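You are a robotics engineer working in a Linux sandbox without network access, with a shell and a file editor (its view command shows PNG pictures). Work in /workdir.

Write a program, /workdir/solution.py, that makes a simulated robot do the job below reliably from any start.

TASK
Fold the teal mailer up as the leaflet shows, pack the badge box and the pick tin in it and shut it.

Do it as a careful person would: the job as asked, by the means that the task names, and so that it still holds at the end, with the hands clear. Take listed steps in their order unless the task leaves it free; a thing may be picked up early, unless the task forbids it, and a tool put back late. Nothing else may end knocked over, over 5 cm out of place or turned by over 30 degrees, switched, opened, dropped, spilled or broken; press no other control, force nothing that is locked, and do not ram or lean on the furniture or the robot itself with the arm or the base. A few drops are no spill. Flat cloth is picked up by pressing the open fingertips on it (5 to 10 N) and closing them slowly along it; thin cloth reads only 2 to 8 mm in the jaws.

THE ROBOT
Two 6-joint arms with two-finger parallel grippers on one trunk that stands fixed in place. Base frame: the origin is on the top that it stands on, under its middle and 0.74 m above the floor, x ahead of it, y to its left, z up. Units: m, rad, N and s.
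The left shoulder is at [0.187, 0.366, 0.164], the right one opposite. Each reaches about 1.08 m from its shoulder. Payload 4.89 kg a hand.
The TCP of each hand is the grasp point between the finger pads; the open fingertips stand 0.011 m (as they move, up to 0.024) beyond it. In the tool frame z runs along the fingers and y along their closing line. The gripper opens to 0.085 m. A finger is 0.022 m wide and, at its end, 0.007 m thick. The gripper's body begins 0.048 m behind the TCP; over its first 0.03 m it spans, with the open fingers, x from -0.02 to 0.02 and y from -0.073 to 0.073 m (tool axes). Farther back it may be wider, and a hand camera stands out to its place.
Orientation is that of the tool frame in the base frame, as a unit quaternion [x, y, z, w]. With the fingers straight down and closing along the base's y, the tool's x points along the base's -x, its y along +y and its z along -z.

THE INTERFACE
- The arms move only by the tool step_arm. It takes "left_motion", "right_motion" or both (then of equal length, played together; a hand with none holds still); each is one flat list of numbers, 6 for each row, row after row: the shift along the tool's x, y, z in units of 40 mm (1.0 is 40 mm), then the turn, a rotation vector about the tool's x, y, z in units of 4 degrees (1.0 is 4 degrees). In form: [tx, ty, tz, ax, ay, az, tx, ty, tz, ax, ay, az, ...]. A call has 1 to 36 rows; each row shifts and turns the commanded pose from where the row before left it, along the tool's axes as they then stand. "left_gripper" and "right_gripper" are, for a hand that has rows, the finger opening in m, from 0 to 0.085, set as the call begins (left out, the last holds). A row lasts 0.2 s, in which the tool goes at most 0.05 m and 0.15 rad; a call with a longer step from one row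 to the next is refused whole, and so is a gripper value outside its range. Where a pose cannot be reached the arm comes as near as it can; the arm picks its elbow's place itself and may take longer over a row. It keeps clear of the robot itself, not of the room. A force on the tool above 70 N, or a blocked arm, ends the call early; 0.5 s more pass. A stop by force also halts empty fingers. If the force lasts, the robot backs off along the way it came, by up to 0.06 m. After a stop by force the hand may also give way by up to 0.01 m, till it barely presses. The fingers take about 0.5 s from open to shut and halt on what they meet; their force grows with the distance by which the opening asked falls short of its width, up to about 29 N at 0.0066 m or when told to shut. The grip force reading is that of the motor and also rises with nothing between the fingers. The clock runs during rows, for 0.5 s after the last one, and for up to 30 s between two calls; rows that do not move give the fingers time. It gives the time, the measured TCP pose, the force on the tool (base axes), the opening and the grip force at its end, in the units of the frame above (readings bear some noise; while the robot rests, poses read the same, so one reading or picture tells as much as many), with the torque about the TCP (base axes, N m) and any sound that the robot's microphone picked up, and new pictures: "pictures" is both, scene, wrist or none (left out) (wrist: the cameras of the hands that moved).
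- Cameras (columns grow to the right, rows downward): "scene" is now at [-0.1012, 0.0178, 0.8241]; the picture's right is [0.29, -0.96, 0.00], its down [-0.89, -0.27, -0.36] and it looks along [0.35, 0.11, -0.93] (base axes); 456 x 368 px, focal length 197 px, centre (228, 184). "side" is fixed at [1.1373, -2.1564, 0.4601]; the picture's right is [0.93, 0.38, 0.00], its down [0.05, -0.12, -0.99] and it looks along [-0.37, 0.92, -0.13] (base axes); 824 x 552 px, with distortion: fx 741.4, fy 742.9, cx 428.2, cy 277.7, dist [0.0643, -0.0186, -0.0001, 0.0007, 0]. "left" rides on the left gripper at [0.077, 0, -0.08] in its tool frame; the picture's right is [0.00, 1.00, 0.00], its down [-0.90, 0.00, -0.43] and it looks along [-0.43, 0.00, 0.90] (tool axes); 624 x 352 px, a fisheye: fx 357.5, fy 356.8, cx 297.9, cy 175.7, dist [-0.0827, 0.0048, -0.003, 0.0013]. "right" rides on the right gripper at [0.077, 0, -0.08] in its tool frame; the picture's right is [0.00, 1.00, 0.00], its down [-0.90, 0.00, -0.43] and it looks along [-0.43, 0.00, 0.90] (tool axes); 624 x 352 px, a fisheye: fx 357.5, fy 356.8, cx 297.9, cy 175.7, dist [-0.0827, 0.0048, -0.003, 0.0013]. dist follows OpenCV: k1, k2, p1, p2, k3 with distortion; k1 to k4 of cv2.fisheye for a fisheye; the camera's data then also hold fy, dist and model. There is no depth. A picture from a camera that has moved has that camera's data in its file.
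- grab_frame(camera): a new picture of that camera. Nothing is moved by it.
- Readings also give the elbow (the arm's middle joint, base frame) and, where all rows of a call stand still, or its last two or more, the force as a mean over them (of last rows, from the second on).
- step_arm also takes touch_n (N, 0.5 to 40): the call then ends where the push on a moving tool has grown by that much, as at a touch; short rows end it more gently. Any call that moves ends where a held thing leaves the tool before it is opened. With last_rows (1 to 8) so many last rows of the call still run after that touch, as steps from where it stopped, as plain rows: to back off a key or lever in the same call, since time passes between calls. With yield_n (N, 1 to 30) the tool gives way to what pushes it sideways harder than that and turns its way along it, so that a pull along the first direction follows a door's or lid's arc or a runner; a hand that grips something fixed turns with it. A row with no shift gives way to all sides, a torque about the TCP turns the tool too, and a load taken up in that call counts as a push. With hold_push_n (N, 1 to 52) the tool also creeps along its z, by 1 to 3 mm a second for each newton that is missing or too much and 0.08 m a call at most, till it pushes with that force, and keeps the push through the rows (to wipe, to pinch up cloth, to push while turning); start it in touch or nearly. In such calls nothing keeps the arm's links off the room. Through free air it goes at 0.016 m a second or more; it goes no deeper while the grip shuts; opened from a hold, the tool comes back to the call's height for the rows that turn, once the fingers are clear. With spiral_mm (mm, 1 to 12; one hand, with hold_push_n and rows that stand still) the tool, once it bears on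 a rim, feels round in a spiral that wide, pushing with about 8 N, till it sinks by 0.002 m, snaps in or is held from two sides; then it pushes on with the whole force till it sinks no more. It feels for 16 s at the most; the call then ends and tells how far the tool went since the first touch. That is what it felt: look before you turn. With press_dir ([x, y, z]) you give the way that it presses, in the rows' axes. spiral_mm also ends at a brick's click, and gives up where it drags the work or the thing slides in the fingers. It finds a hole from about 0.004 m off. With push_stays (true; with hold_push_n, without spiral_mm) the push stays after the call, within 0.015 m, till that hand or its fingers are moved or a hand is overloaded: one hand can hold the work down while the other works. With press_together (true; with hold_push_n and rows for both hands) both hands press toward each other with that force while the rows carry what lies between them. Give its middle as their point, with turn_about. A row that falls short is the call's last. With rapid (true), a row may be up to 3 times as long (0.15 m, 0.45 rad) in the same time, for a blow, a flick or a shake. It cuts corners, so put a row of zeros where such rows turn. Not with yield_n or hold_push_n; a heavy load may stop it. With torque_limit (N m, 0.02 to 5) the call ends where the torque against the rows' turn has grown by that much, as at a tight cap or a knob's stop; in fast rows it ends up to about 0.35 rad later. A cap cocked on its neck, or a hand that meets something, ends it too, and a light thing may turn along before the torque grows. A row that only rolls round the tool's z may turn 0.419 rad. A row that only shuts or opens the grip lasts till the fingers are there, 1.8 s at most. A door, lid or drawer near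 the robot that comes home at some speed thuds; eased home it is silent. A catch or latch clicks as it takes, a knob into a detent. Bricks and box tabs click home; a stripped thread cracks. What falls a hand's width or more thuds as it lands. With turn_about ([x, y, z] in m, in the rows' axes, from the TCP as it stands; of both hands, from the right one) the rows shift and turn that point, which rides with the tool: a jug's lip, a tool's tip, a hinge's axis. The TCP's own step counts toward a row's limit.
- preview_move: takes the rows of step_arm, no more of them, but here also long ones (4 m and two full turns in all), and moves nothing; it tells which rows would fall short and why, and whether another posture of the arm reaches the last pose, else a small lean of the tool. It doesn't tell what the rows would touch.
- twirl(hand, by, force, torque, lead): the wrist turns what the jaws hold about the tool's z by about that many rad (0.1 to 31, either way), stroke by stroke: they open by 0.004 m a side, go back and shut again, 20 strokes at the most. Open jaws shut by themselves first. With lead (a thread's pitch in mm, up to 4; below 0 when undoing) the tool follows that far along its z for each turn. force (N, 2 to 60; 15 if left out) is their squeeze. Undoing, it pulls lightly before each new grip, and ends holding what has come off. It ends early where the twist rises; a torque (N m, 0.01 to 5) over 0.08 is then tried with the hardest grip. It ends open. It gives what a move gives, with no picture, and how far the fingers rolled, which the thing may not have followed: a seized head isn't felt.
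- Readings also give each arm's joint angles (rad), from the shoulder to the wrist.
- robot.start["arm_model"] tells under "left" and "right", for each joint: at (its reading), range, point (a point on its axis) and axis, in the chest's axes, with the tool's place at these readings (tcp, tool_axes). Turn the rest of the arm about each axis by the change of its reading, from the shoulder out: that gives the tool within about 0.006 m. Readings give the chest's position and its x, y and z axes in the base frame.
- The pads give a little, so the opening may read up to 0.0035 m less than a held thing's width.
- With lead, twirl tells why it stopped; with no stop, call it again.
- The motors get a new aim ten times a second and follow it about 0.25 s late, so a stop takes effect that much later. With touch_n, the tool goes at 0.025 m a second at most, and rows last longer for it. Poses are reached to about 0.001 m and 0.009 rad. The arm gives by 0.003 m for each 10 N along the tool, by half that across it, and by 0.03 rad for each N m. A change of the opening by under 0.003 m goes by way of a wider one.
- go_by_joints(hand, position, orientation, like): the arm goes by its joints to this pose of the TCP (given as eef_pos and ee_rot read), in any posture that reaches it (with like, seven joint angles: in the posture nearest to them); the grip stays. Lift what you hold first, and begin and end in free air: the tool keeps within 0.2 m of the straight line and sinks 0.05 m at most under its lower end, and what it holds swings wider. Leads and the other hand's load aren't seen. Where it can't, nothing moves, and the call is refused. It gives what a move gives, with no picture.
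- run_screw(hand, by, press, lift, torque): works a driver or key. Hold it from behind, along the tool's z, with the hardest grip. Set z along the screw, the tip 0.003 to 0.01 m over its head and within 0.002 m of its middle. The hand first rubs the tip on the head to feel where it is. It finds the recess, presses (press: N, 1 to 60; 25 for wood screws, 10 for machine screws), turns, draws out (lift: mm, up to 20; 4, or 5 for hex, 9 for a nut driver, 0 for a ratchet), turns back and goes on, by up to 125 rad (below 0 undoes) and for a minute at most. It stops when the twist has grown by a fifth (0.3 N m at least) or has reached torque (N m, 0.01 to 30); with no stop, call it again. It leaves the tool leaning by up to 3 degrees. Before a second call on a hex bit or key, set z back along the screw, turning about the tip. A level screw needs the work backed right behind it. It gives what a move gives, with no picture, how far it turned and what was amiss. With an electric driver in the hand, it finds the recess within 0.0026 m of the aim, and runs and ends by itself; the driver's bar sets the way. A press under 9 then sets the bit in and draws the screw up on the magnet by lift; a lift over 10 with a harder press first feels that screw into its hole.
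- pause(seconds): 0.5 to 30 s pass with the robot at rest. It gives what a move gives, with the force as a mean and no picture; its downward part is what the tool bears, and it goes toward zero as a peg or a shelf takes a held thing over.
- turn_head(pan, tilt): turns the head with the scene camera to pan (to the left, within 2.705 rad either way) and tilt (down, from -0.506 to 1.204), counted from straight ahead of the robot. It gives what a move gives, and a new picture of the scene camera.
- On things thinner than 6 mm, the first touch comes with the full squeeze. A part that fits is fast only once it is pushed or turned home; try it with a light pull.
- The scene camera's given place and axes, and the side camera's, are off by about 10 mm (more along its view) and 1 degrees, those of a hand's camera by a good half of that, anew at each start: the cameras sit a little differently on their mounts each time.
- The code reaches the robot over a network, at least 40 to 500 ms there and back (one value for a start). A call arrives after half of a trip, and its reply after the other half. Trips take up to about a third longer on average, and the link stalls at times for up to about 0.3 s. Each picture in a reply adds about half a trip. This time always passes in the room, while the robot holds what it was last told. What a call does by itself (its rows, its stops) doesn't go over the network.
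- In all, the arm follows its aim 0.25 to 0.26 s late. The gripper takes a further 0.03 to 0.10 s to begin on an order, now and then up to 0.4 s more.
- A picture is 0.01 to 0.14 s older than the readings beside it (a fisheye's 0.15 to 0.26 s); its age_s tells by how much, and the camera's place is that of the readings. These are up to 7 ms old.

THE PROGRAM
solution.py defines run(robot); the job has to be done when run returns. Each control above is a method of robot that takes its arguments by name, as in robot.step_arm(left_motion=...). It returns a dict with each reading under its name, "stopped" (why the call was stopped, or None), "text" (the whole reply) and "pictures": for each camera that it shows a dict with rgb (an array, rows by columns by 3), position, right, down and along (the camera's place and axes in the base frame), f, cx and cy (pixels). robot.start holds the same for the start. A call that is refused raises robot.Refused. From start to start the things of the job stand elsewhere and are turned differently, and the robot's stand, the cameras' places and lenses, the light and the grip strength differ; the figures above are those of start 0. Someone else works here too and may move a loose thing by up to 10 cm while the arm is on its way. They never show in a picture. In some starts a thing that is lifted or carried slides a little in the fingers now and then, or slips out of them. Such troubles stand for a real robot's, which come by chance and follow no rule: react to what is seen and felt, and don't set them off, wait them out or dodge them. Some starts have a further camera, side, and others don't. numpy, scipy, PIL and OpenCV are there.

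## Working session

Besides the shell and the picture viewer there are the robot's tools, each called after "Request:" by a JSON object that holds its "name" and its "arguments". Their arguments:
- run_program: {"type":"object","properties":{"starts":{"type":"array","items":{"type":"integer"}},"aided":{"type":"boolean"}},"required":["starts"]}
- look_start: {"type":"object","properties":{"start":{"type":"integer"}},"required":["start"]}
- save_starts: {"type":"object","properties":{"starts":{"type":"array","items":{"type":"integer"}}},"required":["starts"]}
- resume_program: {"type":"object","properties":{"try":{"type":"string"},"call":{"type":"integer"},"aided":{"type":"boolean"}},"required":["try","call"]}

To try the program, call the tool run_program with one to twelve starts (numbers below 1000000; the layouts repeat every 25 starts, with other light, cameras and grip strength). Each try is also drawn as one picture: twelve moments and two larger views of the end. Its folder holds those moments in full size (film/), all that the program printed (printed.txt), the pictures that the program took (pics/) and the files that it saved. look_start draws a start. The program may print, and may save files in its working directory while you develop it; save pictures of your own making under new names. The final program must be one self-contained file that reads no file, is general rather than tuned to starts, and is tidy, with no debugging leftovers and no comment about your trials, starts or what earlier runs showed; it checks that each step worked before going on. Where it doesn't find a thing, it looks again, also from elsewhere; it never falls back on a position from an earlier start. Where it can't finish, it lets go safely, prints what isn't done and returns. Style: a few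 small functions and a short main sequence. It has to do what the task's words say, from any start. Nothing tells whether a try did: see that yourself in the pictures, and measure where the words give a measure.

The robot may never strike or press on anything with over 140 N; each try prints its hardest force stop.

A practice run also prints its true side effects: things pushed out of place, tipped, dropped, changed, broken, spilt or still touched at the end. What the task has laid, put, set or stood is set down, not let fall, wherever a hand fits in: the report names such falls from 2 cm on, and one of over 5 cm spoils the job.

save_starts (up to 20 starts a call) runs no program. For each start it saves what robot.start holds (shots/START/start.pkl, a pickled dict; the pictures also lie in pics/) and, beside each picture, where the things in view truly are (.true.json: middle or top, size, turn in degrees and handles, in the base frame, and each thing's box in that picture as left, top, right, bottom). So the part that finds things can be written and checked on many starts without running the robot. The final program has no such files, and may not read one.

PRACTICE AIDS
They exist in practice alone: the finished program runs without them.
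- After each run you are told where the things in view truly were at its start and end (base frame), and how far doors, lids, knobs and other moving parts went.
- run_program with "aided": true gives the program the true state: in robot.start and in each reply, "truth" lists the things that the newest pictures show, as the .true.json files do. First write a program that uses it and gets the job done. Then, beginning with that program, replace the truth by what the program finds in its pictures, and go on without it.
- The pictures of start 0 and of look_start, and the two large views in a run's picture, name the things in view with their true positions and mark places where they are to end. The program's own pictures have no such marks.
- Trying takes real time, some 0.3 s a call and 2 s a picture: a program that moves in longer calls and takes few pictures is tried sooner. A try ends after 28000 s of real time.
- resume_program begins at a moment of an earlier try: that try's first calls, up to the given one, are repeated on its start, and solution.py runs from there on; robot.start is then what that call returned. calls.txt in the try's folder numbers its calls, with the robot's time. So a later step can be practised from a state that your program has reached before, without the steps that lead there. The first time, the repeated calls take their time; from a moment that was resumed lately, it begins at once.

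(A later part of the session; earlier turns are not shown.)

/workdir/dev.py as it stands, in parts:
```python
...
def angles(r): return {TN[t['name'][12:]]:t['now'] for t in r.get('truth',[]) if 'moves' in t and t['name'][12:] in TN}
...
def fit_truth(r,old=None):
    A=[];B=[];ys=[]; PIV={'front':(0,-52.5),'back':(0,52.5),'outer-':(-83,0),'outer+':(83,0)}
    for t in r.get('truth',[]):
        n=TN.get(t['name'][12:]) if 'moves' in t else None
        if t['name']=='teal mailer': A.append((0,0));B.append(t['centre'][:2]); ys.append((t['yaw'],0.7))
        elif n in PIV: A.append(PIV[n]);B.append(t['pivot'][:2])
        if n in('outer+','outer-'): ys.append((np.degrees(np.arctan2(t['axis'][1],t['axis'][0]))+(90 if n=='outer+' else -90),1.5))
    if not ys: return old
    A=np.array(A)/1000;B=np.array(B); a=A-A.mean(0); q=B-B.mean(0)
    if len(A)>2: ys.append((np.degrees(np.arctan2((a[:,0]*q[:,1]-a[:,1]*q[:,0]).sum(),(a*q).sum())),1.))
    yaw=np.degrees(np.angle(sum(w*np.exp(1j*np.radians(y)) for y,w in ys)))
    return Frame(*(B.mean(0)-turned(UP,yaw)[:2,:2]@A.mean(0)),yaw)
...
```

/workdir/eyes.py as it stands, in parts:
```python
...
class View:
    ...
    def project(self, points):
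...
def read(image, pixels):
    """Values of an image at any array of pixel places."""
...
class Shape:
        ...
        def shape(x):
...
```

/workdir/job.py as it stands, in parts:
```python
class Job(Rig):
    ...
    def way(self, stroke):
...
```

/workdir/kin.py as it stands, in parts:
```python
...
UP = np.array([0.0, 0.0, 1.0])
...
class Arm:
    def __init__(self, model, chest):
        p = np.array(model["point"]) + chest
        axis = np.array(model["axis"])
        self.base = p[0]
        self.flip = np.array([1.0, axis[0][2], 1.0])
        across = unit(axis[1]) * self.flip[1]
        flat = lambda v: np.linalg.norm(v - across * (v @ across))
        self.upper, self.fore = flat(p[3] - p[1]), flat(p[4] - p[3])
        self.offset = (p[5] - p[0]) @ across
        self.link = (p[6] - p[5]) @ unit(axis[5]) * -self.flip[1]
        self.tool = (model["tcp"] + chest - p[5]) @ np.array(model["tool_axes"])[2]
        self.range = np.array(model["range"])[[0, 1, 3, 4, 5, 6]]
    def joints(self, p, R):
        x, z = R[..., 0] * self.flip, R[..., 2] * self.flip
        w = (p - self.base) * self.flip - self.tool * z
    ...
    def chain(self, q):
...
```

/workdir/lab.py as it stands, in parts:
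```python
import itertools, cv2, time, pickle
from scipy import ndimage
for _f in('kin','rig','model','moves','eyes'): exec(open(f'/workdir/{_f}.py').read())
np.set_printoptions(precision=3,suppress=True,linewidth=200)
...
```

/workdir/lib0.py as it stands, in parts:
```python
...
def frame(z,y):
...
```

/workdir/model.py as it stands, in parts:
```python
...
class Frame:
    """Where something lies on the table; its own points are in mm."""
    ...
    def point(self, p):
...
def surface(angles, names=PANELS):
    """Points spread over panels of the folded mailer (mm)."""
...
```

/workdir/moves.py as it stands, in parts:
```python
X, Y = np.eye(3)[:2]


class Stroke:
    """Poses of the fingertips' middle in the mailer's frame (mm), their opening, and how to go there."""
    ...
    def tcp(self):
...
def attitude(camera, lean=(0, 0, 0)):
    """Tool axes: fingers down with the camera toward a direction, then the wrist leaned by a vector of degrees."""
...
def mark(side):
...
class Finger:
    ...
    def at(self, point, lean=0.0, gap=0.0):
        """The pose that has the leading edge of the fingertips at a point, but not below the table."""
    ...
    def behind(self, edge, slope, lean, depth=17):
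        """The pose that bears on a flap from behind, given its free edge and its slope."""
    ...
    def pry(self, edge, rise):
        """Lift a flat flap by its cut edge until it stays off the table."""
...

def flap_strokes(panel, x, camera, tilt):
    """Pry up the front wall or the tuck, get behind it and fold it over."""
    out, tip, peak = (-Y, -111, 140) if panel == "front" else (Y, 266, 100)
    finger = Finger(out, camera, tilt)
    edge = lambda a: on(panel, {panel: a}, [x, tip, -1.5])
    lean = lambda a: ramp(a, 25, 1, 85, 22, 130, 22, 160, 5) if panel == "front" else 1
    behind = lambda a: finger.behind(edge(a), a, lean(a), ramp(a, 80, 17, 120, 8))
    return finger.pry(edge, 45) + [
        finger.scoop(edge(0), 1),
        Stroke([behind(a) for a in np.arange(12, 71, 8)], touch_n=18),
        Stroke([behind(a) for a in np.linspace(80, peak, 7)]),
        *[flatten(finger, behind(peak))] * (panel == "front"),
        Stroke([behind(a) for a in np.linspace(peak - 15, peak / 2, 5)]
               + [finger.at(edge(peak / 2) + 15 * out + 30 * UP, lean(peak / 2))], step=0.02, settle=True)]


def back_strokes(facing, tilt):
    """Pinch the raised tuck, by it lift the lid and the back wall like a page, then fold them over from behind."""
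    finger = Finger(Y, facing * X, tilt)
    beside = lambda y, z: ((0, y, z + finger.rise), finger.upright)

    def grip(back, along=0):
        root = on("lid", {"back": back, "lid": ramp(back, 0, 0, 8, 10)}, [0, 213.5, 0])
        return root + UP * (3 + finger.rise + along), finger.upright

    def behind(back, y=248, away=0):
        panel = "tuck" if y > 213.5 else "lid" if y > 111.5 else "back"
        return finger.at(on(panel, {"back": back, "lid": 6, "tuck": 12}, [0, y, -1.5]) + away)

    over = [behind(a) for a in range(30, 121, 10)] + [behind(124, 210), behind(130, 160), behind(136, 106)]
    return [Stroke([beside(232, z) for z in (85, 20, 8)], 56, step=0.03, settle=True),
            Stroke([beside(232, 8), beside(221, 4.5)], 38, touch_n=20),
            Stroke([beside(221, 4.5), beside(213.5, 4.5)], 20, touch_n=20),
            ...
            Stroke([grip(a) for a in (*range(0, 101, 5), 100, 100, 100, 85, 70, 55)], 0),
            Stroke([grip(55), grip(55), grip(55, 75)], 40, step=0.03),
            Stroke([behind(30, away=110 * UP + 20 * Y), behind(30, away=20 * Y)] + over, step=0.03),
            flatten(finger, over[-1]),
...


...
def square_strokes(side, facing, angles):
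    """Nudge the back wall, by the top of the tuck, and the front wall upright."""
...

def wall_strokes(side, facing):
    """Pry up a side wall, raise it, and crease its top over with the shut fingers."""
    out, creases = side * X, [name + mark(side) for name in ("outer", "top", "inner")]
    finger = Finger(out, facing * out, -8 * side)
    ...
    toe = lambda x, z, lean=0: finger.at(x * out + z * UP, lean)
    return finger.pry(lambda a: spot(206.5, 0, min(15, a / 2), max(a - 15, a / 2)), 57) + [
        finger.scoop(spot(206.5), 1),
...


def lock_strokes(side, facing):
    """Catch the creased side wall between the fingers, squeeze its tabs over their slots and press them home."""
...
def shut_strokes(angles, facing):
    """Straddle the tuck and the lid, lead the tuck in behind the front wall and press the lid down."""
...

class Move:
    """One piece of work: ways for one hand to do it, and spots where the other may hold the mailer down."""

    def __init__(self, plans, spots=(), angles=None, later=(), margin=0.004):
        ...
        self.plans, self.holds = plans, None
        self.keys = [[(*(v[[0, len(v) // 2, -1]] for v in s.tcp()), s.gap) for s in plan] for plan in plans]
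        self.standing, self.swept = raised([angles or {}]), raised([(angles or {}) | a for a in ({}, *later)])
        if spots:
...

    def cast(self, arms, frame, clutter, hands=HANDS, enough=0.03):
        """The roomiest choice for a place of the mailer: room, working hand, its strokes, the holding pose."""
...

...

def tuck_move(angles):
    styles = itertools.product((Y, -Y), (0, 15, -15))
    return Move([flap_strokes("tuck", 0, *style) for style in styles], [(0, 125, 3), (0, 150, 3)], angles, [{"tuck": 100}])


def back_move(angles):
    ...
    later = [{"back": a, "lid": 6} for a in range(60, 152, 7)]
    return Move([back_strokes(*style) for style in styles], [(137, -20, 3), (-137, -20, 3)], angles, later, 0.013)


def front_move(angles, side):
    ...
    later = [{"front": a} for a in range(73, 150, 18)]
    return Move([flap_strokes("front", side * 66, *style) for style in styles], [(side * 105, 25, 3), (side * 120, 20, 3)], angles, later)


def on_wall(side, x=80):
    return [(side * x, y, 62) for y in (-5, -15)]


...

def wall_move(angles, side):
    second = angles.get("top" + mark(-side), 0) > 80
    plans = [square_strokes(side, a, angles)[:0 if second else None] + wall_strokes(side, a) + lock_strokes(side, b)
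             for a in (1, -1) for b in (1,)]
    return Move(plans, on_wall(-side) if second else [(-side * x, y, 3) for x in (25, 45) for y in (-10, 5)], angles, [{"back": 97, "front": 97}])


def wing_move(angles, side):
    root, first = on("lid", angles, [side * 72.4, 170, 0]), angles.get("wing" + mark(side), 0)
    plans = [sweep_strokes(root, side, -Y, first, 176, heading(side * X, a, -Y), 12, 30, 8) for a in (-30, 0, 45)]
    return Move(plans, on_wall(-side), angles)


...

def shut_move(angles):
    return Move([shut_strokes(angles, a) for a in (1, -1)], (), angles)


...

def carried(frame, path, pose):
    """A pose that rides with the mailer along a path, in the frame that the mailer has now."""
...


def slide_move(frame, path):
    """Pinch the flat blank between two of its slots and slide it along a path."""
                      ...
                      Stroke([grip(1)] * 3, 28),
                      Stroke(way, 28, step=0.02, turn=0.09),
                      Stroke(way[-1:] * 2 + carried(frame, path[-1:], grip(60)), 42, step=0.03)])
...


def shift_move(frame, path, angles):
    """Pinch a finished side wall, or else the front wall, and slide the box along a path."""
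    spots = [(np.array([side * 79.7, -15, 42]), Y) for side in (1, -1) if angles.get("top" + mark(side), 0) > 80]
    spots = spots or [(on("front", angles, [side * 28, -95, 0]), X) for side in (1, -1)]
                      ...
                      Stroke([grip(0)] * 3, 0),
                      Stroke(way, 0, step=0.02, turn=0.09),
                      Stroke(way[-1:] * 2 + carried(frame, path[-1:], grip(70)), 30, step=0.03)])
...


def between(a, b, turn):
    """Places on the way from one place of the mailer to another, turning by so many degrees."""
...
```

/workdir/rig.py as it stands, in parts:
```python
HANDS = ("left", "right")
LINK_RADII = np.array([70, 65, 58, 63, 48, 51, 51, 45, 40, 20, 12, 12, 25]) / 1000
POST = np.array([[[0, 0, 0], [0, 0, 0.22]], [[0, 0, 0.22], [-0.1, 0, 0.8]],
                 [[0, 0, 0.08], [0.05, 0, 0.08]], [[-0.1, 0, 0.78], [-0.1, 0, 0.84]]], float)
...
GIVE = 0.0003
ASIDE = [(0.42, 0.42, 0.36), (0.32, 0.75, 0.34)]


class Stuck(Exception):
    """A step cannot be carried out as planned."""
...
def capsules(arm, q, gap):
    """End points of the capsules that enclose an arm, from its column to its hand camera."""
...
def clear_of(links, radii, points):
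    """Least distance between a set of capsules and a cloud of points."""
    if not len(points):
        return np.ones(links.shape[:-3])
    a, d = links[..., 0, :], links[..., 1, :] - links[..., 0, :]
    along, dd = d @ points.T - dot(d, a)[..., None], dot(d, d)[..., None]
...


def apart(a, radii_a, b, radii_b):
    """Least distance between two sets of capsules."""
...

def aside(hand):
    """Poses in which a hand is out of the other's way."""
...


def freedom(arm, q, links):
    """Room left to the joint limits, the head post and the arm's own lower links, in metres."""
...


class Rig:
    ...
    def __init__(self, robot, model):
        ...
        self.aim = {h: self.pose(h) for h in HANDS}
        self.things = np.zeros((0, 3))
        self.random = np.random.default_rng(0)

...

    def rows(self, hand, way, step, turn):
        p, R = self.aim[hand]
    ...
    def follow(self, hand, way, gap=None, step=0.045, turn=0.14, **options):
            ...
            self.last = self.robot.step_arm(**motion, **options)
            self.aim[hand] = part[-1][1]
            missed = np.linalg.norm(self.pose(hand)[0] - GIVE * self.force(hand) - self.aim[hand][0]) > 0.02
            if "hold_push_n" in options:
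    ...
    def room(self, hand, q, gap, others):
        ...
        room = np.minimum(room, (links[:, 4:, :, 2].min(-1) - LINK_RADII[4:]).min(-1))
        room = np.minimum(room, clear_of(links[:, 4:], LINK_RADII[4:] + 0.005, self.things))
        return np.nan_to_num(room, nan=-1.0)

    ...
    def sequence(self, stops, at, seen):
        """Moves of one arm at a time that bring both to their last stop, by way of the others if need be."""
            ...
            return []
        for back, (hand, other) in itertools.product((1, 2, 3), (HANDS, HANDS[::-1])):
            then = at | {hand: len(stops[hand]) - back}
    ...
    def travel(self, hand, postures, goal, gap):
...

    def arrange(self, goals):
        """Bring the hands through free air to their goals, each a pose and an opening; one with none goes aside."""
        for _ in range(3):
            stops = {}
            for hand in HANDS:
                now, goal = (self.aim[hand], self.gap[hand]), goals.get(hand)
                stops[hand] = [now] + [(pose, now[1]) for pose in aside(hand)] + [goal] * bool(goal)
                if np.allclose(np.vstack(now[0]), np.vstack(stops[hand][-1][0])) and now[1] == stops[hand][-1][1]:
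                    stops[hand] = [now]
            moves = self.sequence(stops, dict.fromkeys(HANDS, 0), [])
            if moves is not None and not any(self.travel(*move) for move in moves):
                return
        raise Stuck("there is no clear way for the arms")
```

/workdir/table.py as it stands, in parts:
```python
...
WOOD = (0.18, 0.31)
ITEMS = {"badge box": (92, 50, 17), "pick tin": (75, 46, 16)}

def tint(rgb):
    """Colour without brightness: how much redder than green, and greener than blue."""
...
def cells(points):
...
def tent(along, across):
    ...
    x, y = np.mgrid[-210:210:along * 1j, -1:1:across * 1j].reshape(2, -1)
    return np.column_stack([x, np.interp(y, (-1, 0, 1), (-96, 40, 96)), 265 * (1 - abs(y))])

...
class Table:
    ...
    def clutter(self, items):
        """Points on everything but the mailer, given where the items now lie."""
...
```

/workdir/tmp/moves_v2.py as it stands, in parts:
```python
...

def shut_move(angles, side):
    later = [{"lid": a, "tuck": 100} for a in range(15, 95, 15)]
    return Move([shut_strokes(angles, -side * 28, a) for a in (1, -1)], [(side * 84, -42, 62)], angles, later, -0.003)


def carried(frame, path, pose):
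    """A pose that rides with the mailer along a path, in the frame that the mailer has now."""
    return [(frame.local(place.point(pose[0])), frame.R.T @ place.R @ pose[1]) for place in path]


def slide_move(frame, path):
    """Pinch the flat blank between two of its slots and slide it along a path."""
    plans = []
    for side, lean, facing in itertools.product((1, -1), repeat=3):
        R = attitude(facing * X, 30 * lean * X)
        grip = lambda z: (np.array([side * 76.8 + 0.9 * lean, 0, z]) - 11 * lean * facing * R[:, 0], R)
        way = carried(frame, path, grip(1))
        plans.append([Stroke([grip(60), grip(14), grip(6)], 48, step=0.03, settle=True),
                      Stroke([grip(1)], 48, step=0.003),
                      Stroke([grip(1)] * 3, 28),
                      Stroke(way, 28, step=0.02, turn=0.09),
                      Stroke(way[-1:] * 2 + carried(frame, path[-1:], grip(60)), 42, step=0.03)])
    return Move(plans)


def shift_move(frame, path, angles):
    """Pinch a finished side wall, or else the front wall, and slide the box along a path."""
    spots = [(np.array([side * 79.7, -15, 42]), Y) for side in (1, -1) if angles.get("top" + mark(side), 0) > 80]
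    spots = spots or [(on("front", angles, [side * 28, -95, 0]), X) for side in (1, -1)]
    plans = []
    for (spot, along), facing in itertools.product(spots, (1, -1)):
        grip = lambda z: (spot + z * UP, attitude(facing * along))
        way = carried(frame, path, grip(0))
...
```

View /workdir/tmp/s.png

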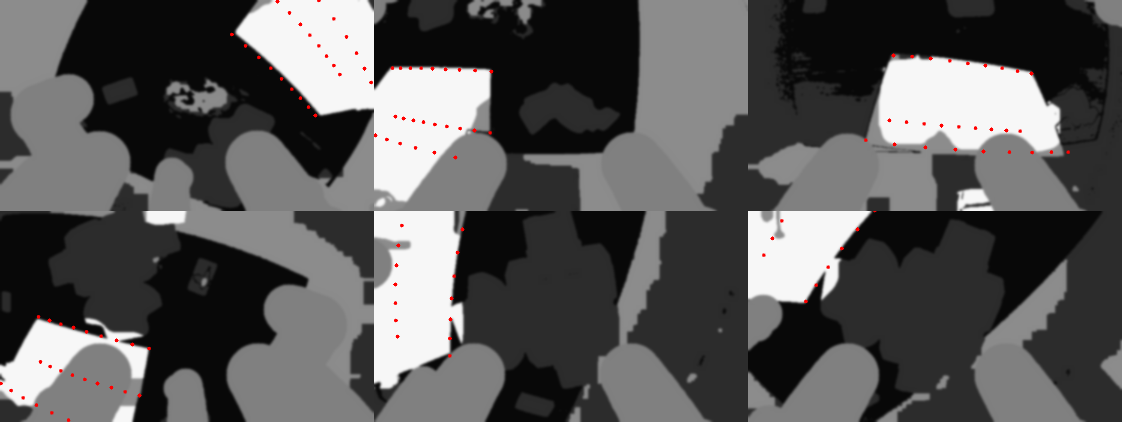

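```bash
cd /workdir; cp moves.py tmp/moves_v3.py; cp rig.py tmp/rig_v3.py; cp job.py tmp/job_v3.py; cp dev.py tmp/dev_v3.py; sed -i "s/(-96, 40, 96)/(-88, 40, 96)/" table.py; python3 - <<'E'
s=open('rig.py').read()
def rep(a,b,n=1):
    global s
    assert s.count(a)>=1,a
    s=s.replace(a,b)
rep('''ASIDE = [(0.42, 0.42, 0.36), (0.32, 0.75, 0.34)]
''','''WAITING_PANS = np.radians([-70, -140, -25, 5])
''')
rep('''    if not len(points):
        return np.ones(links.shape[:-3])
''','''    ends = np.nan_to_num(links).reshape(-1, 3)
    points = points[((points > ends.min(0) - 0.11) & (points < ends.max(0) + 0.11)).all(1)]
    if not len(points):
        return np.ones(links.shape[:-3])
''')
a=s.index('def aside'); b=s.index('def freedom')
s=s[:a]+'''def waiting(arm):
    """Postures in which an arm is drawn up out of the way."""
    pans = np.clip(WAITING_PANS, arm.range[0, 0] + 0.1, arm.range[0, 1] - 0.1)
    return np.array([[pan, *np.radians([-12, 75, 63, 90, 0])] for pan in dict.fromkeys(pans)])


def posed(arm, q):
    points, R = arm.chain(q)
    return points[-1], R


def idle(arm, links):
    """The first waiting pose that leaves another arm's postures enough room, and that room."""
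    q = waiting(arm)
    room = apart(capsules(arm, q, 0.085)[:, None], LINK_RADII, links[None, :, 2:], LINK_RADII[2:]).min(1)
    best = np.minimum(room, 0.04).argmax()
    return room[best], posed(arm, q[best])


'''+s[b:]
rep('''        self.things = np.zeros((0, 3))
''','''        self.things, self.laden, self.clicks = np.zeros((0, 3)), None, 0
''')
rep('''    def rows(self, hand''','''    def links(self, hand):
        arm = self.arms[hand]
        return capsules(arm, arm.joints(*self.aim[hand]), self.gap[hand])

    def fence(self, points):
        """Limit the arms' pan so that their shoulders do not swing into tall things."""
        for hand, arm in self.arms.items():
            q = np.tile(arm.joints(*self.aim[hand]), (701, 1))
            q[:, 0] += np.arange(-350, 351) * 0.015
            room = clear_of(capsules(arm, q, 0)[:, 1:2], LINK_RADII[1:2], points)
            free, _ = ndimage.label((room >= min(0.002, room[350] - 0.002)) & (abs(q[:, 0]) < arm.widest_pan))
            arm.range[0] = np.clip(q[free == free[350], 0][[0, -1]] + [-0.08, 0.08], -arm.widest_pan, arm.widest_pan)

    def rows(self, hand''')
rep('''            self.aim[hand] = part[-1][1]
''','''            self.clicks += self.last["text"].partition("heard:")[2].partition("\\n")[0].count("click")
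            self.aim[hand] = part[-1][1]
''')
rep('''        room = np.minimum(room, clear_of(links[:, 4:], LINK_RADII[4:] + 0.005, self.things))
''','''        room = np.minimum(room, clear_of(links[:, 2:], LINK_RADII[2:] + 0.005, self.things))
        if hand == self.laden:
            tips = links[:, 10:12, 0]
            room = np.minimum(room, clear_of((0.6 * tips + 0.4 * tips[:, ::-1])[:, None], 0.045, self.things))
''')
rep("itertools.product((1, 2, 3), (HANDS, HANDS[::-1]))","itertools.product(range(1, 5), (HANDS, HANDS[::-1]))")
a=s.index('    def arrange')
s=s[:a]+'''    def arrange(self, goals):
        """Bring the hands through free air to their goals, each a pose and an opening; one with none waits aside."""
        for hand, other in (HANDS, HANDS[::-1]):
            if hand not in goals:
                arm, (pose, gap) = self.arms[other], goals[other]
                goals = goals | {hand: (idle(self.arms[hand], capsules(arm, arm.joints(*pose)[None], gap))[1], self.gap[hand])}
        for _ in range(3):
            stops = {}
            for hand, arm in self.arms.items():
                now, goal = (self.aim[hand], self.gap[hand]), goals[hand]
                there = np.allclose(np.vstack(now[0]), np.vstack(goal[0])) and now[1] == goal[1]
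                aside = [(posed(arm, q), now[1]) for q in waiting(arm)[::-1] if q[0] > -2]
                stops[hand] = [now] if there else [now, *aside, goal]
            moves = self.sequence(stops, dict.fromkeys(HANDS, 0), [])
            if moves is not None and not any(self.travel(*move) for move in moves):
                return
            if self.last["stopped"] and self.laden:
                break
        raise Stuck("the arms did not get to their places")
'''
open('rig.py','w').write(s)

s=open('kin.py').read()
rep('''[[0, 1, 3, 4, 5, 6]]
''','''[[0, 1, 3, 4, 5, 6]]
        self.widest_pan = np.abs(self.range[0]).min()
''')
open('kin.py','w').write(s)

s=open('moves.py').read()
rep('def flap_strokes(panel, x, camera, tilt):','def flap_strokes(panel, x, camera, tilt, flat):')
rep('''    return finger.pry(edge, 45) + [''','''    return finger.pry(edge, 45) * flat + [''')
rep('def back_strokes(facing, tilt):','def back_strokes(facing, tilt, flat):')
rep('''            Stroke([grip(55), grip(55), grip(55, 75)], 40, step=0.03),
            Stroke([behind(30, away=110 * UP''','''            Stroke([grip(55), grip(55), grip(55, 75)], 40, step=0.03)] * flat + [
            Stroke([behind(30, away=110 * UP''')
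rep('def wall_strokes(side, facing):','def wall_strokes(side, facing, flat):')
rep("max(a - 15, a / 2)), 57) + [","max(a - 15, a / 2)), 57) * flat + [")
a=s.index('        self.keys = '); b=s.index('        self.standing')
s=s[:a]+'''        self.keys = [key_poses(plan) for plan in plans]
'''+s[b:]
rep('''class Move:''','''def key_poses(plan):
    """Enough TCP poses of some strokes to tell whether an arm can make them, and their widest opening."""
    p, R = (np.concatenate(v) for v in zip(*(stroke.tcp() for stroke in plan)))
    keep = [0]
    for i in range(1, len(p)):
        if np.linalg.norm(p[i] - p[keep[-1]]) + 0.15 * np.abs(R[i] - R[keep[-1]]).max() > 0.025 or i == len(p) - 1:
            keep.append(i)
    return p[keep], R[keep], max(stroke.gap for stroke in plan)


class Move:''')
a=s.index('    def cast'); b=s.index('def tuck_move')
s=s[:a]+'''    def cast(self, arms, frame, clutter, hands=HANDS, enough=0.02):
        """The roomiest choice for a place of the mailer: room, working hand, its strokes, the other hand's pose."""
        def postures(arm, q, gap, card):
            links = capsules(arm, q, gap)
            room = np.minimum(freedom(arm, q, links), clear_of(links[:, 2:], LINK_RADII[2:], clutter))
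            room = np.minimum(room, clear_of(links[:, 3:8], LINK_RADII[3:8], frame.point(card[card[:, 2] > 70])))
            return links, np.minimum(room, (links[:, BULKY, :, 2].min(-1) - LINK_RADII[BULKY]).min(-1))

        joints = lambda arm, p, R: arm.joints(frame.point(p * 1000), frame.R @ R)
        within = lambda arm, q: ((q > arm.range[:, 0] + 0.04) & (q < arm.range[:, 1] - 0.04)).all(-1)
        best, holders = (0.0, None, None, None), {}
        for (plan, (p, R, gap)), hand in itertools.product(zip(self.plans, self.keys), hands):
            q, other = joints(arms[hand], p, R), arms[HANDS[hand == "left"]]
            if best[0] >= enough or not within(arms[hand], q).all() or np.abs(np.diff(q, axis=0)).max() > np.pi:
                continue
            links, room = postures(arms[hand], q, gap, self.standing)
            if room.min() <= best[0]:
                continue
            if self.holds is None:
                free, pose = idle(other, links)
                best = max(best, (min(free, room.min()), hand, plan, pose), key=lambda choice: choice[0])
                continue
            if hand not in holders:
                q = joints(other, *self.holds.tcp())
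                fit = np.flatnonzero(within(other, q))
                holders[hand] = (fit, *postures(other, q[fit], 0, self.swept)) if len(fit) else (fit,) * 3
            fit, others, free = holders[hand]
            free = np.minimum(free, room.min())
            for pose in np.concatenate([links[i::4] for i in range(4)]):
                fit, others, free = (v[free > best[0]] for v in (fit, others, free))
                if len(fit):
                    free = np.minimum(free, apart(others[:, 2:], LINK_RADII[2:], pose[2:], LINK_RADII[2:]))
            if free.max(initial=0) > best[0]:
                best = (free.max(), hand, plan, self.holds.poses[fit[free.argmax()]])
        return best


'''+s[b:]
rep('''flap_strokes("tuck", 0, *style)''','''flap_strokes("tuck", 0, *style, angles["tuck"] < 10)''')
rep('''back_strokes(*style)''','''back_strokes(*style, angles["back"] < 28)''')
rep('''side * 66, *style)''','''side * 66, *style, angles["front"] < 10)''')
a=s.index('def wall_move'); b=s.index('def wing_move')
s=s[:a]+'''def wall_move(angles, side):
    outer, top, inner = (angles[name + mark(side)] for name in WALL)
    second, creased, flat = locked(angles, -side), outer > 60 and top + inner > 70, outer + top + inner < 14
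    plans = [(square_strokes(side, facing, angles) * (not second) + wall_strokes(side, facing, flat)) * (not creased)
             + lock_strokes(side, 1) for facing in (1, -1)]
    spots = on_wall(-side) if second else [(-side * x, y, 3) for x in (25, 45) for y in (-10, 5)]
    return Move(plans, spots, angles, [{"back": 97, "front": 97}])


'''+s[b:]
rep('''def on_wall(side''','''def locked(angles, side):
    """Whether a side wall is locked; its creases are then taken as exactly square."""
    return angles["top" + mark(side)] == 90


def on_wall(side''')
rep('''[name + mark(side) for name in ("outer", "top", "inner")]''','''[name + mark(side) for name in WALL]''')
rep('''X, Y = np.eye(3)[:2]
''','''X, Y = np.eye(3)[:2]
WALL = ("outer", "top", "inner")
''')
a=s.index('def shut_move'); b=s.index('def carried')
s=s[:a]+'''def shut_move(angles, side):
    return Move([shut_strokes(angles, -side)], on_wall(side, 86), angles, [{"lid": a, "tuck": 105} for a in range(10, 91, 10)])


def pick_move(item, width, tilt):
    """Grip an item by its long faces, the wrist leaning toward the camera by tilt. The frame is the item's."""
    def strokes(camera):
        grip = lambda z: (z * UP, attitude(camera, tilt * camera))
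        return [Stroke([grip(105)], 80),
                Stroke([grip(35)], 80, step=0.03, settle=True),
                Stroke([grip(GRIP_HEIGHT)], 80, touch_n=10),
                Stroke([grip(GRIP_HEIGHT)] * 2, width + 12),
                Stroke([grip(GRIP_HEIGHT)] * 2, width - 8),
                Stroke([grip(20), grip(90)], width - 8, step=0.02, carry=True)]

    return Move([strokes(X), strokes(-X)])


def place_move(angles, width, tilt, floor):
    """Lower the item in the hand onto what lies at the height of floor: in the box, or at a frame's origin."""
    def strokes(camera):
        pose = lambda z: (-7 * Y * (floor > 0) + z * UP, attitude(camera, tilt * camera))
        down = floor + GRIP_HEIGHT
        return [Stroke([pose(130), pose(80)], width - 8, step=0.03, settle=True, carry=True),
                Stroke([pose(down + 15), pose(down - 1)], width - 8, touch_n=5, feel=None),
                Stroke([pose(down)] * 2, width + 5),
                Stroke([pose(down + 17), pose(130)], width + 5, step=0.02)]

    return Move([strokes(X), strokes(-X)], (), angles)


'''+s[b:]
rep("def pick_move(item, width, tilt)","def pick_move(width, tilt)")
rep('WALL = ("outer", "top", "inner")\n','WALL = ("outer", "top", "inner")\nGRIP_HEIGHT = 9\n')
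rep("Stroke(way, 28, step=0.02, turn=0.09)","Stroke(way, 28, step=0.02, turn=0.09, carry=True)")
rep("Stroke(way, 0, step=0.02, turn=0.09)","Stroke(way, 0, step=0.02, turn=0.09, carry=True)")
rep('''if angles.get("top" + mark(side), 0) > 80]''','''if locked(angles, side)]''')
open('moves.py','w').write(s)
s=open('rig.py').read()
rep("POST = np","BULKY = [4, 5, 6, 7, 8, 12]\nPOST = np")
open('rig.py','w').write(s)
E
grep -n "place" runs/07[01]_start4/printed.txt | head; sed -n '/== place/,/^M/p' runs/071_start4/printed.txt; sed -n '/== place/,/^M/p' runs/070_start4/printed.txt | head -20
```

```text
runs/071_start4/printed.txt:6:== place 22 right 0 None
runs/071_start4/printed.txt:17:== place 26 left 0 None
== place 22 right 0 None
0 r (-0 -7 32) g50 F(0.4 0.2 -0.7)  (9 1)-3/0
1 r! (0 -7 24) g50 F(0.1 0.6 -0.1)  (9 -0)-3/0
2 r (-1 -10 24) g56 F(-1.9 -0.5 13.3)  (9 -1)-3/1
3 r (-1 -7 130) g56 F(0.3 -0.2 -0.5)  (9 -1)-3/0
M (0.310 0.009) 94.0 B=85 eB+=89 eB-=89 F=86 eF+=89 eF-=90 i+=86 i-=86 o+=90 o-=90 t+=93 t-=93 tuck=10 t=474
== place 26 left 0 None
0 l (0 -6 49) g46 F(0.1 0.6 -0.5)  
1 l (-0 -7 30) g46 F(-0.1 0.3 -0.1)  
2 l (0 -7 28) g52 F(0.0 -0.8 0.0)  
3 l (0 -6 131) g52 F(-0.8 0.1 0.1)  
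M (0.310 0.009) 94.0 B=85 eB+=89 eB-=89 F=86 eF+=89 eF-=90 i+=86 i-=86 o+=90 o-=90 t+=93 t-=93 tuck=10 t=506
```

```bash
cd /workdir; python3 - <<'E'
s=open('moves.py').read()
s=s.replace('''        down = floor + GRIP_HEIGHT
''','''        down = max(floor + GRIP_HEIGHT, 19 * (floor > 0))
''')
open('moves.py','w').write(s)
E
cat > plan.py <<'E'
def recipes():
    """For each step, the moves that can do it and the angles that it should leave the creases at."""
    either = lambda move: [partial(move, side=side) for side in (1, -1)]
    book = {"tuck": ([tuck_move], {"tuck": 47}),
            "back": ([back_move], {"back": 87, "lid": 3, "tuck": 12}),
            "front": (either(front_move), {"front": 87}),
            "pack": ([partial(place_move, width=50, tilt=0, floor=3)], {}),
            "bend": (either(bend_move), {"tuck": 60}),
            "shut": (either(shut_move), {"lid": 92, "tuck": 88})}
    for side in (1, -1):
        ears = {f"{wall} ear{mark(side)}": wall for wall in ("front", "back")}
        for ear, wall in ears.items():
            book[ear] = [partial(ear_move, wall=wall, side=side)], {ear: 86}
        square = dict.fromkeys([name + mark(side) for name in WALL] + list(ears), 90)
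        book["wall" + mark(side)] = [partial(wall_move, side=side)], square | {"front": 87, "back": 87}
        book["wing" + mark(side)] = [partial(wing_move, side=side)], {"wing" + mark(side): 97}
    return book


RECIPES = recipes()


def pending(angles, unpacked):
    """The steps that may come next, in the leaflet's order."""
    under = lambda least, *names: [name for name in names if angles[name] < least]
    ears = [f"{wall} ear{m}" for wall in ("back", "front") for m in "+-" if angles["outer" + m] < 40]
    return (under(28, "back") and under(25, "tuck") or under(58, "back") or under(58, "front") or under(74, *ears)
            or ["wall" + mark(side) for side in (1, -1) if not locked(angles, side)]
            or ["pack"] * bool(unpacked)
            or under(82, "lid") and (under(88, "wing+", "wing-") or ["bend"] * (angles["tuck"] < 42) or ["shut"]))


class Planner:
    """Finds where the mailer has to lie for the next steps, and how to get it there."""

    def __init__(self, arms, table, items, frame, angles):
        self.arms, self.table, self.items, self.frame, self.angles = arms, table, items, frame, angles
        self.clutter, self.points, self.moves = table.clutter(items), surface(angles), {}
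        taken = np.any([np.linalg.norm((GRID - arm.base)[..., :2], axis=-1) < 0.075 for arm in arms.values()], 0)
        taken[cells(self.clutter)] = True
        self.space = ndimage.distance_transform_edt(~taken) * CELL
        self.flat = angles["back"] < 28
        self.footing = [(x, y, 0) for x in (-80, 80) for y in (-50, 50)]

    def leeway(self, frame, lift=0.0):
        """Room around the mailer at a place; flat card passes under the head post unless it is to be lifted."""
        points = frame.point(self.points)
        post = clear_of(POST, POST_RADII, points[points[:, 2] + lift > 0.008] + lift * UP * (points[:, 2:] < 0.008))
        held = [(-137, -20, 0), (137, -20, 0), (0, 150, 0)] * (self.angles["front"] < 58 and lift > 0)
        inset = self.table.inset[cells(frame.point(self.footing + held))].min()
        return min(self.space[cells(points)].min() - 0.015, post + 0.005, inset - 0.025)

    def prospects(self, frame, need):
        """The steps that could follow one another with the mailer at a place, each with its move and room."""
        angles, done, tried = self.angles, {}, set()
        while self.leeway(frame, 0.06) >= need - 0.008:
            steps = [step for step in pending(angles, self.items and "pack" not in done) if step not in tried]
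            if not steps:
                break
            makers, gives = RECIPES[steps[0]]
            key = steps[0], frozenset(done)
            self.moves[key] = self.moves.get(key) or [make(angles) for make in makers]
            tried.add(steps[0])
            for move in self.moves[key]:
                room = move.cast(self.arms, frame, self.clutter)[0]
                if room > need:
                    angles, done[steps[0]] = angles | gives, (move, room)
                    tried = {step for step in tried if not step.startswith("wall")}
                    break
        return done if angles["front"] >= 58 or not self.flat else {}

    def trip(self, goal):
        """A move that takes the mailer to a place, or None."""
        turn, least = (goal.yaw - self.frame.yaw + 180) % 360 - 180, min(0, self.leeway(self.frame) - 0.002)
        for path in (between(self.frame, goal, by) for by in (turn, turn - 360 * np.sign(turn))):
            if min(self.leeway(place) for place in path) >= least:
                move = slide_move(self.frame, path) if self.flat else shift_move(self.frame, path, self.angles)
                if move.cast(self.arms, self.frame, self.clutter)[0] > 0.003:
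                    return move
        return None

    def relocation(self, random):
        """A place from which the work can go on furthest, and the move that takes the mailer there."""
        here, worth = np.r_[self.frame.origin[:2], self.frame.yaw], {}

        def weigh(place):
            steps, way = self.prospects(Frame(*place), 0.005), (place - here) / [0.1, 0.1, 60]
            if steps:
                rooms = [min(room, 0.02) for _, room in steps.values()] + [min(self.leeway(Frame(*place), 0.06), 0.02)]
                worth[tuple(place)] = len(steps) + 15 * sum(rooms) - 0.3 * np.linalg.norm(way)

        for spread in (0.6, 1, 1.5, 2):
            places = here + random.uniform(-1, 1, (6000, 3)) * np.minimum(spread * np.array([0.14, 0.14, 120]), 180)
            for place in itertools.islice((p for p in places if self.leeway(Frame(*p), 0.06) > 0), 160):
                weigh(place)
            for size in np.repeat([1, 0.6, 0.3], 20) if worth else []:
                best = sorted(worth, key=worth.get)[-3:]
                weigh(best[random.integers(len(best))] + size * random.normal(0, [0.025, 0.025, 10]))
            for place in sorted(worth, key=worth.get, reverse=True)[:60]:
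                move = self.trip(Frame(*place))
                if move:
                    return Frame(*place), move
                del worth[place]
        raise Stuck("there is no place for the mailer where the arms can work on it")
E
cat > layouts.py <<'E'
# approximate tables of the 25 layouts for offline planning
exec(open('/workdir/lab.py').read())
import json,glob,lib0
out={}
for n in range(25):
    st=pickle.load(open(f'shots/{n}/start.pkl','rb')); T={}
    for f in glob.glob(f'shots/{n}/pics/*.true.json'):
        d=json.load(open(f)); d=d['things'] if isinstance(d,dict) and 'things' in d else d
        for t in d: T[t['name']]=t
    wood=np.zeros(GRID.shape[:2],bool)
    for c,p in st['pictures'].items():
        if c=='side': continue
        px=lib0.project(p,GRID); t=tint(cv2.GaussianBlur(p['rgb'].astype(np.float32),(0,0),1)); near=(abs(t-WOOD)<0.14).all(-1)
        if near.sum()<1500: continue
        m=np.float32((abs(t-np.median(t[near],0))<[0.07,0.1]).all(-1))
        wood|=(read(m,px)>0.5)&((GRID-p['position'])@np.array(p['along'])>0.05)
    wood=ndimage.binary_opening(wood,iterations=2)
    m=T.get('teal mailer'); out[n]=(wood,T)
    print(n,wood.sum(),{k:(v['centre'][:2],v.get('yaw')) for k,v in T.items() if 'moves' not in v and 'inside' not in k and 'cloth' not in k and 'towel' not in k})
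pickle.dump(out,open('tmp/layouts.pkl','wb'))
ims=[cv2.resize(np.uint8(out[n][0][::-1,::-1])*200+30,None,fx=1.2,fy=1.2) for n in range(25)]
cv2.imwrite('tmp/s.png',np.vstack([np.hstack(ims[i:i+5]) for i in range(0,25,5)]))
E
sed -i "s/'moves','eyes')/'moves','eyes','table','plan')/; s/^from scipy import ndimage/from scipy import ndimage\nfrom functools import partial/" lab.py; python3 layouts.py | sed "s/teal mailer/M/; s/badge box/b/; s/pick tin/t/; s/'//g"
```

```text
0 10596 {M: ([0.263, 0.006], 72.0), b: ([0.111, -0.276], 151.0), t: ([0.192, 0.385], -56.0)}
1 3452 {M: ([0.214, 0.048], 105.0), b: ([0.108, -0.251], 53.0), t: ([0.208, 0.393], -4.0)}
2 4479 {M: ([0.337, 0.056], 78.0), b: ([0.228, -0.35], 106.0), t: ([0.235, 0.315], 58.0)}
3 5017 {M: ([0.221, 0.157], 71.0), b: ([0.151, -0.234], -153.0), t: ([0.21, 0.399], -170.0)}
4 10055 {M: ([0.301, 0.001], 112.0), b: ([0.221, -0.269], -117.0), t: ([0.378, 0.355], -39.0)}
5 8925 {M: ([0.269, 0.132], 125.0), b: ([0.173, -0.259], 168.0), t: ([0.264, 0.398], -71.0)}
6 5023 {M: ([0.266, 0.124], 79.0), b: ([0.267, -0.244], -136.0), t: ([0.204, 0.389], -61.0)}
7 13184 {M: ([0.26, -0.001], 97.0), b: ([0.138, -0.275], -149.0), t: ([0.171, 0.342], -4.0)}
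8 3616 {M: ([0.282, 0.072], 101.0), b: ([0.181, -0.293], 105.0), t: ([0.253, 0.346], 60.0)}
9 3561 {M: ([0.165, -0.057], 65.0), b: ([0.203, -0.327], 0.0), t: ([0.18, 0.351], 78.0)}
10 4524 {M: ([0.193, -0.048], 66.0), b: ([0.216, -0.325], -43.0), t: ([0.086, 0.295], -57.0)}
11 5522 {M: ([0.058, -0.15], -83.0), b: ([0.173, 0.27], -43.0), t: ([0.253, -0.602], -99.0), leaflet: ([0.55, -0.146], -96.0)}
12 4122 {M: ([0.234, -0.022], 96.0), b: ([0.133, -0.303], 33.0), t: ([0.177, 0.366], -170.0)}
13 3138 {M: ([0.24, -0.003], 72.0), b: ([0.128, -0.264], -136.0), t: ([0.158, 0.272], 39.0)}
14 8934 {M: ([0.295, -0.065], 111.0), b: ([0.276, -0.401], 9.0), t: ([0.171, 0.26], -1.0)}
15 3792 {M: ([0.203, -0.005], 89.0), b: ([0.196, -0.377], 11.0), t: ([0.226, 0.362], -148.0)}
16 4498 {M: ([0.255, -0.002], 92.0), b: ([0.157, -0.269], -92.0), t: ([0.263, 0.46], 27.0)}
17 8363 {M: ([0.173, -0.079], 118.0), b: ([0.2, -0.362], 32.0), t: ([0.116, 0.282], -173.0)}
18 4702 {M: ([0.111, -0.192], -118.0), b: ([0.196, 0.214], 76.0), t: ([0.258, -0.559], 63.0), leaflet: ([0.563, -0.179], -83.0)}
19 4643 {M: ([0.465, -0.003], 73.0), b: ([0.287, -0.214], 129.0), t: ([0.616, 0.456], -43.0)}
20 4344 {M: ([0.369, -0.093], 24.0), b: ([0.153, -0.244], -86.0), t: ([0.486, 0.129], 45.0)}
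21 4634 {M: ([0.263, 0.097], 81.0), b: ([0.156, -0.273], -163.0), t: ([0.289, 0.423], 90.0)}
22 3853 {M: ([0.242, 0.042], 91.0), b: ([0.165, -0.224], -70.0), t: ([0.298, 0.35], -11.0)}
23 9747 {M: ([0.24, 0.068], 68.0), b: ([0.103, -0.245], 69.0), t: ([0.203, 0.373], 104.0)}
24 8057 {M: ([0.194, 0.071], 125.0), b: ([0.151, -0.262], -165.0), t: ([0.283, 0.316], -57.0)}
```

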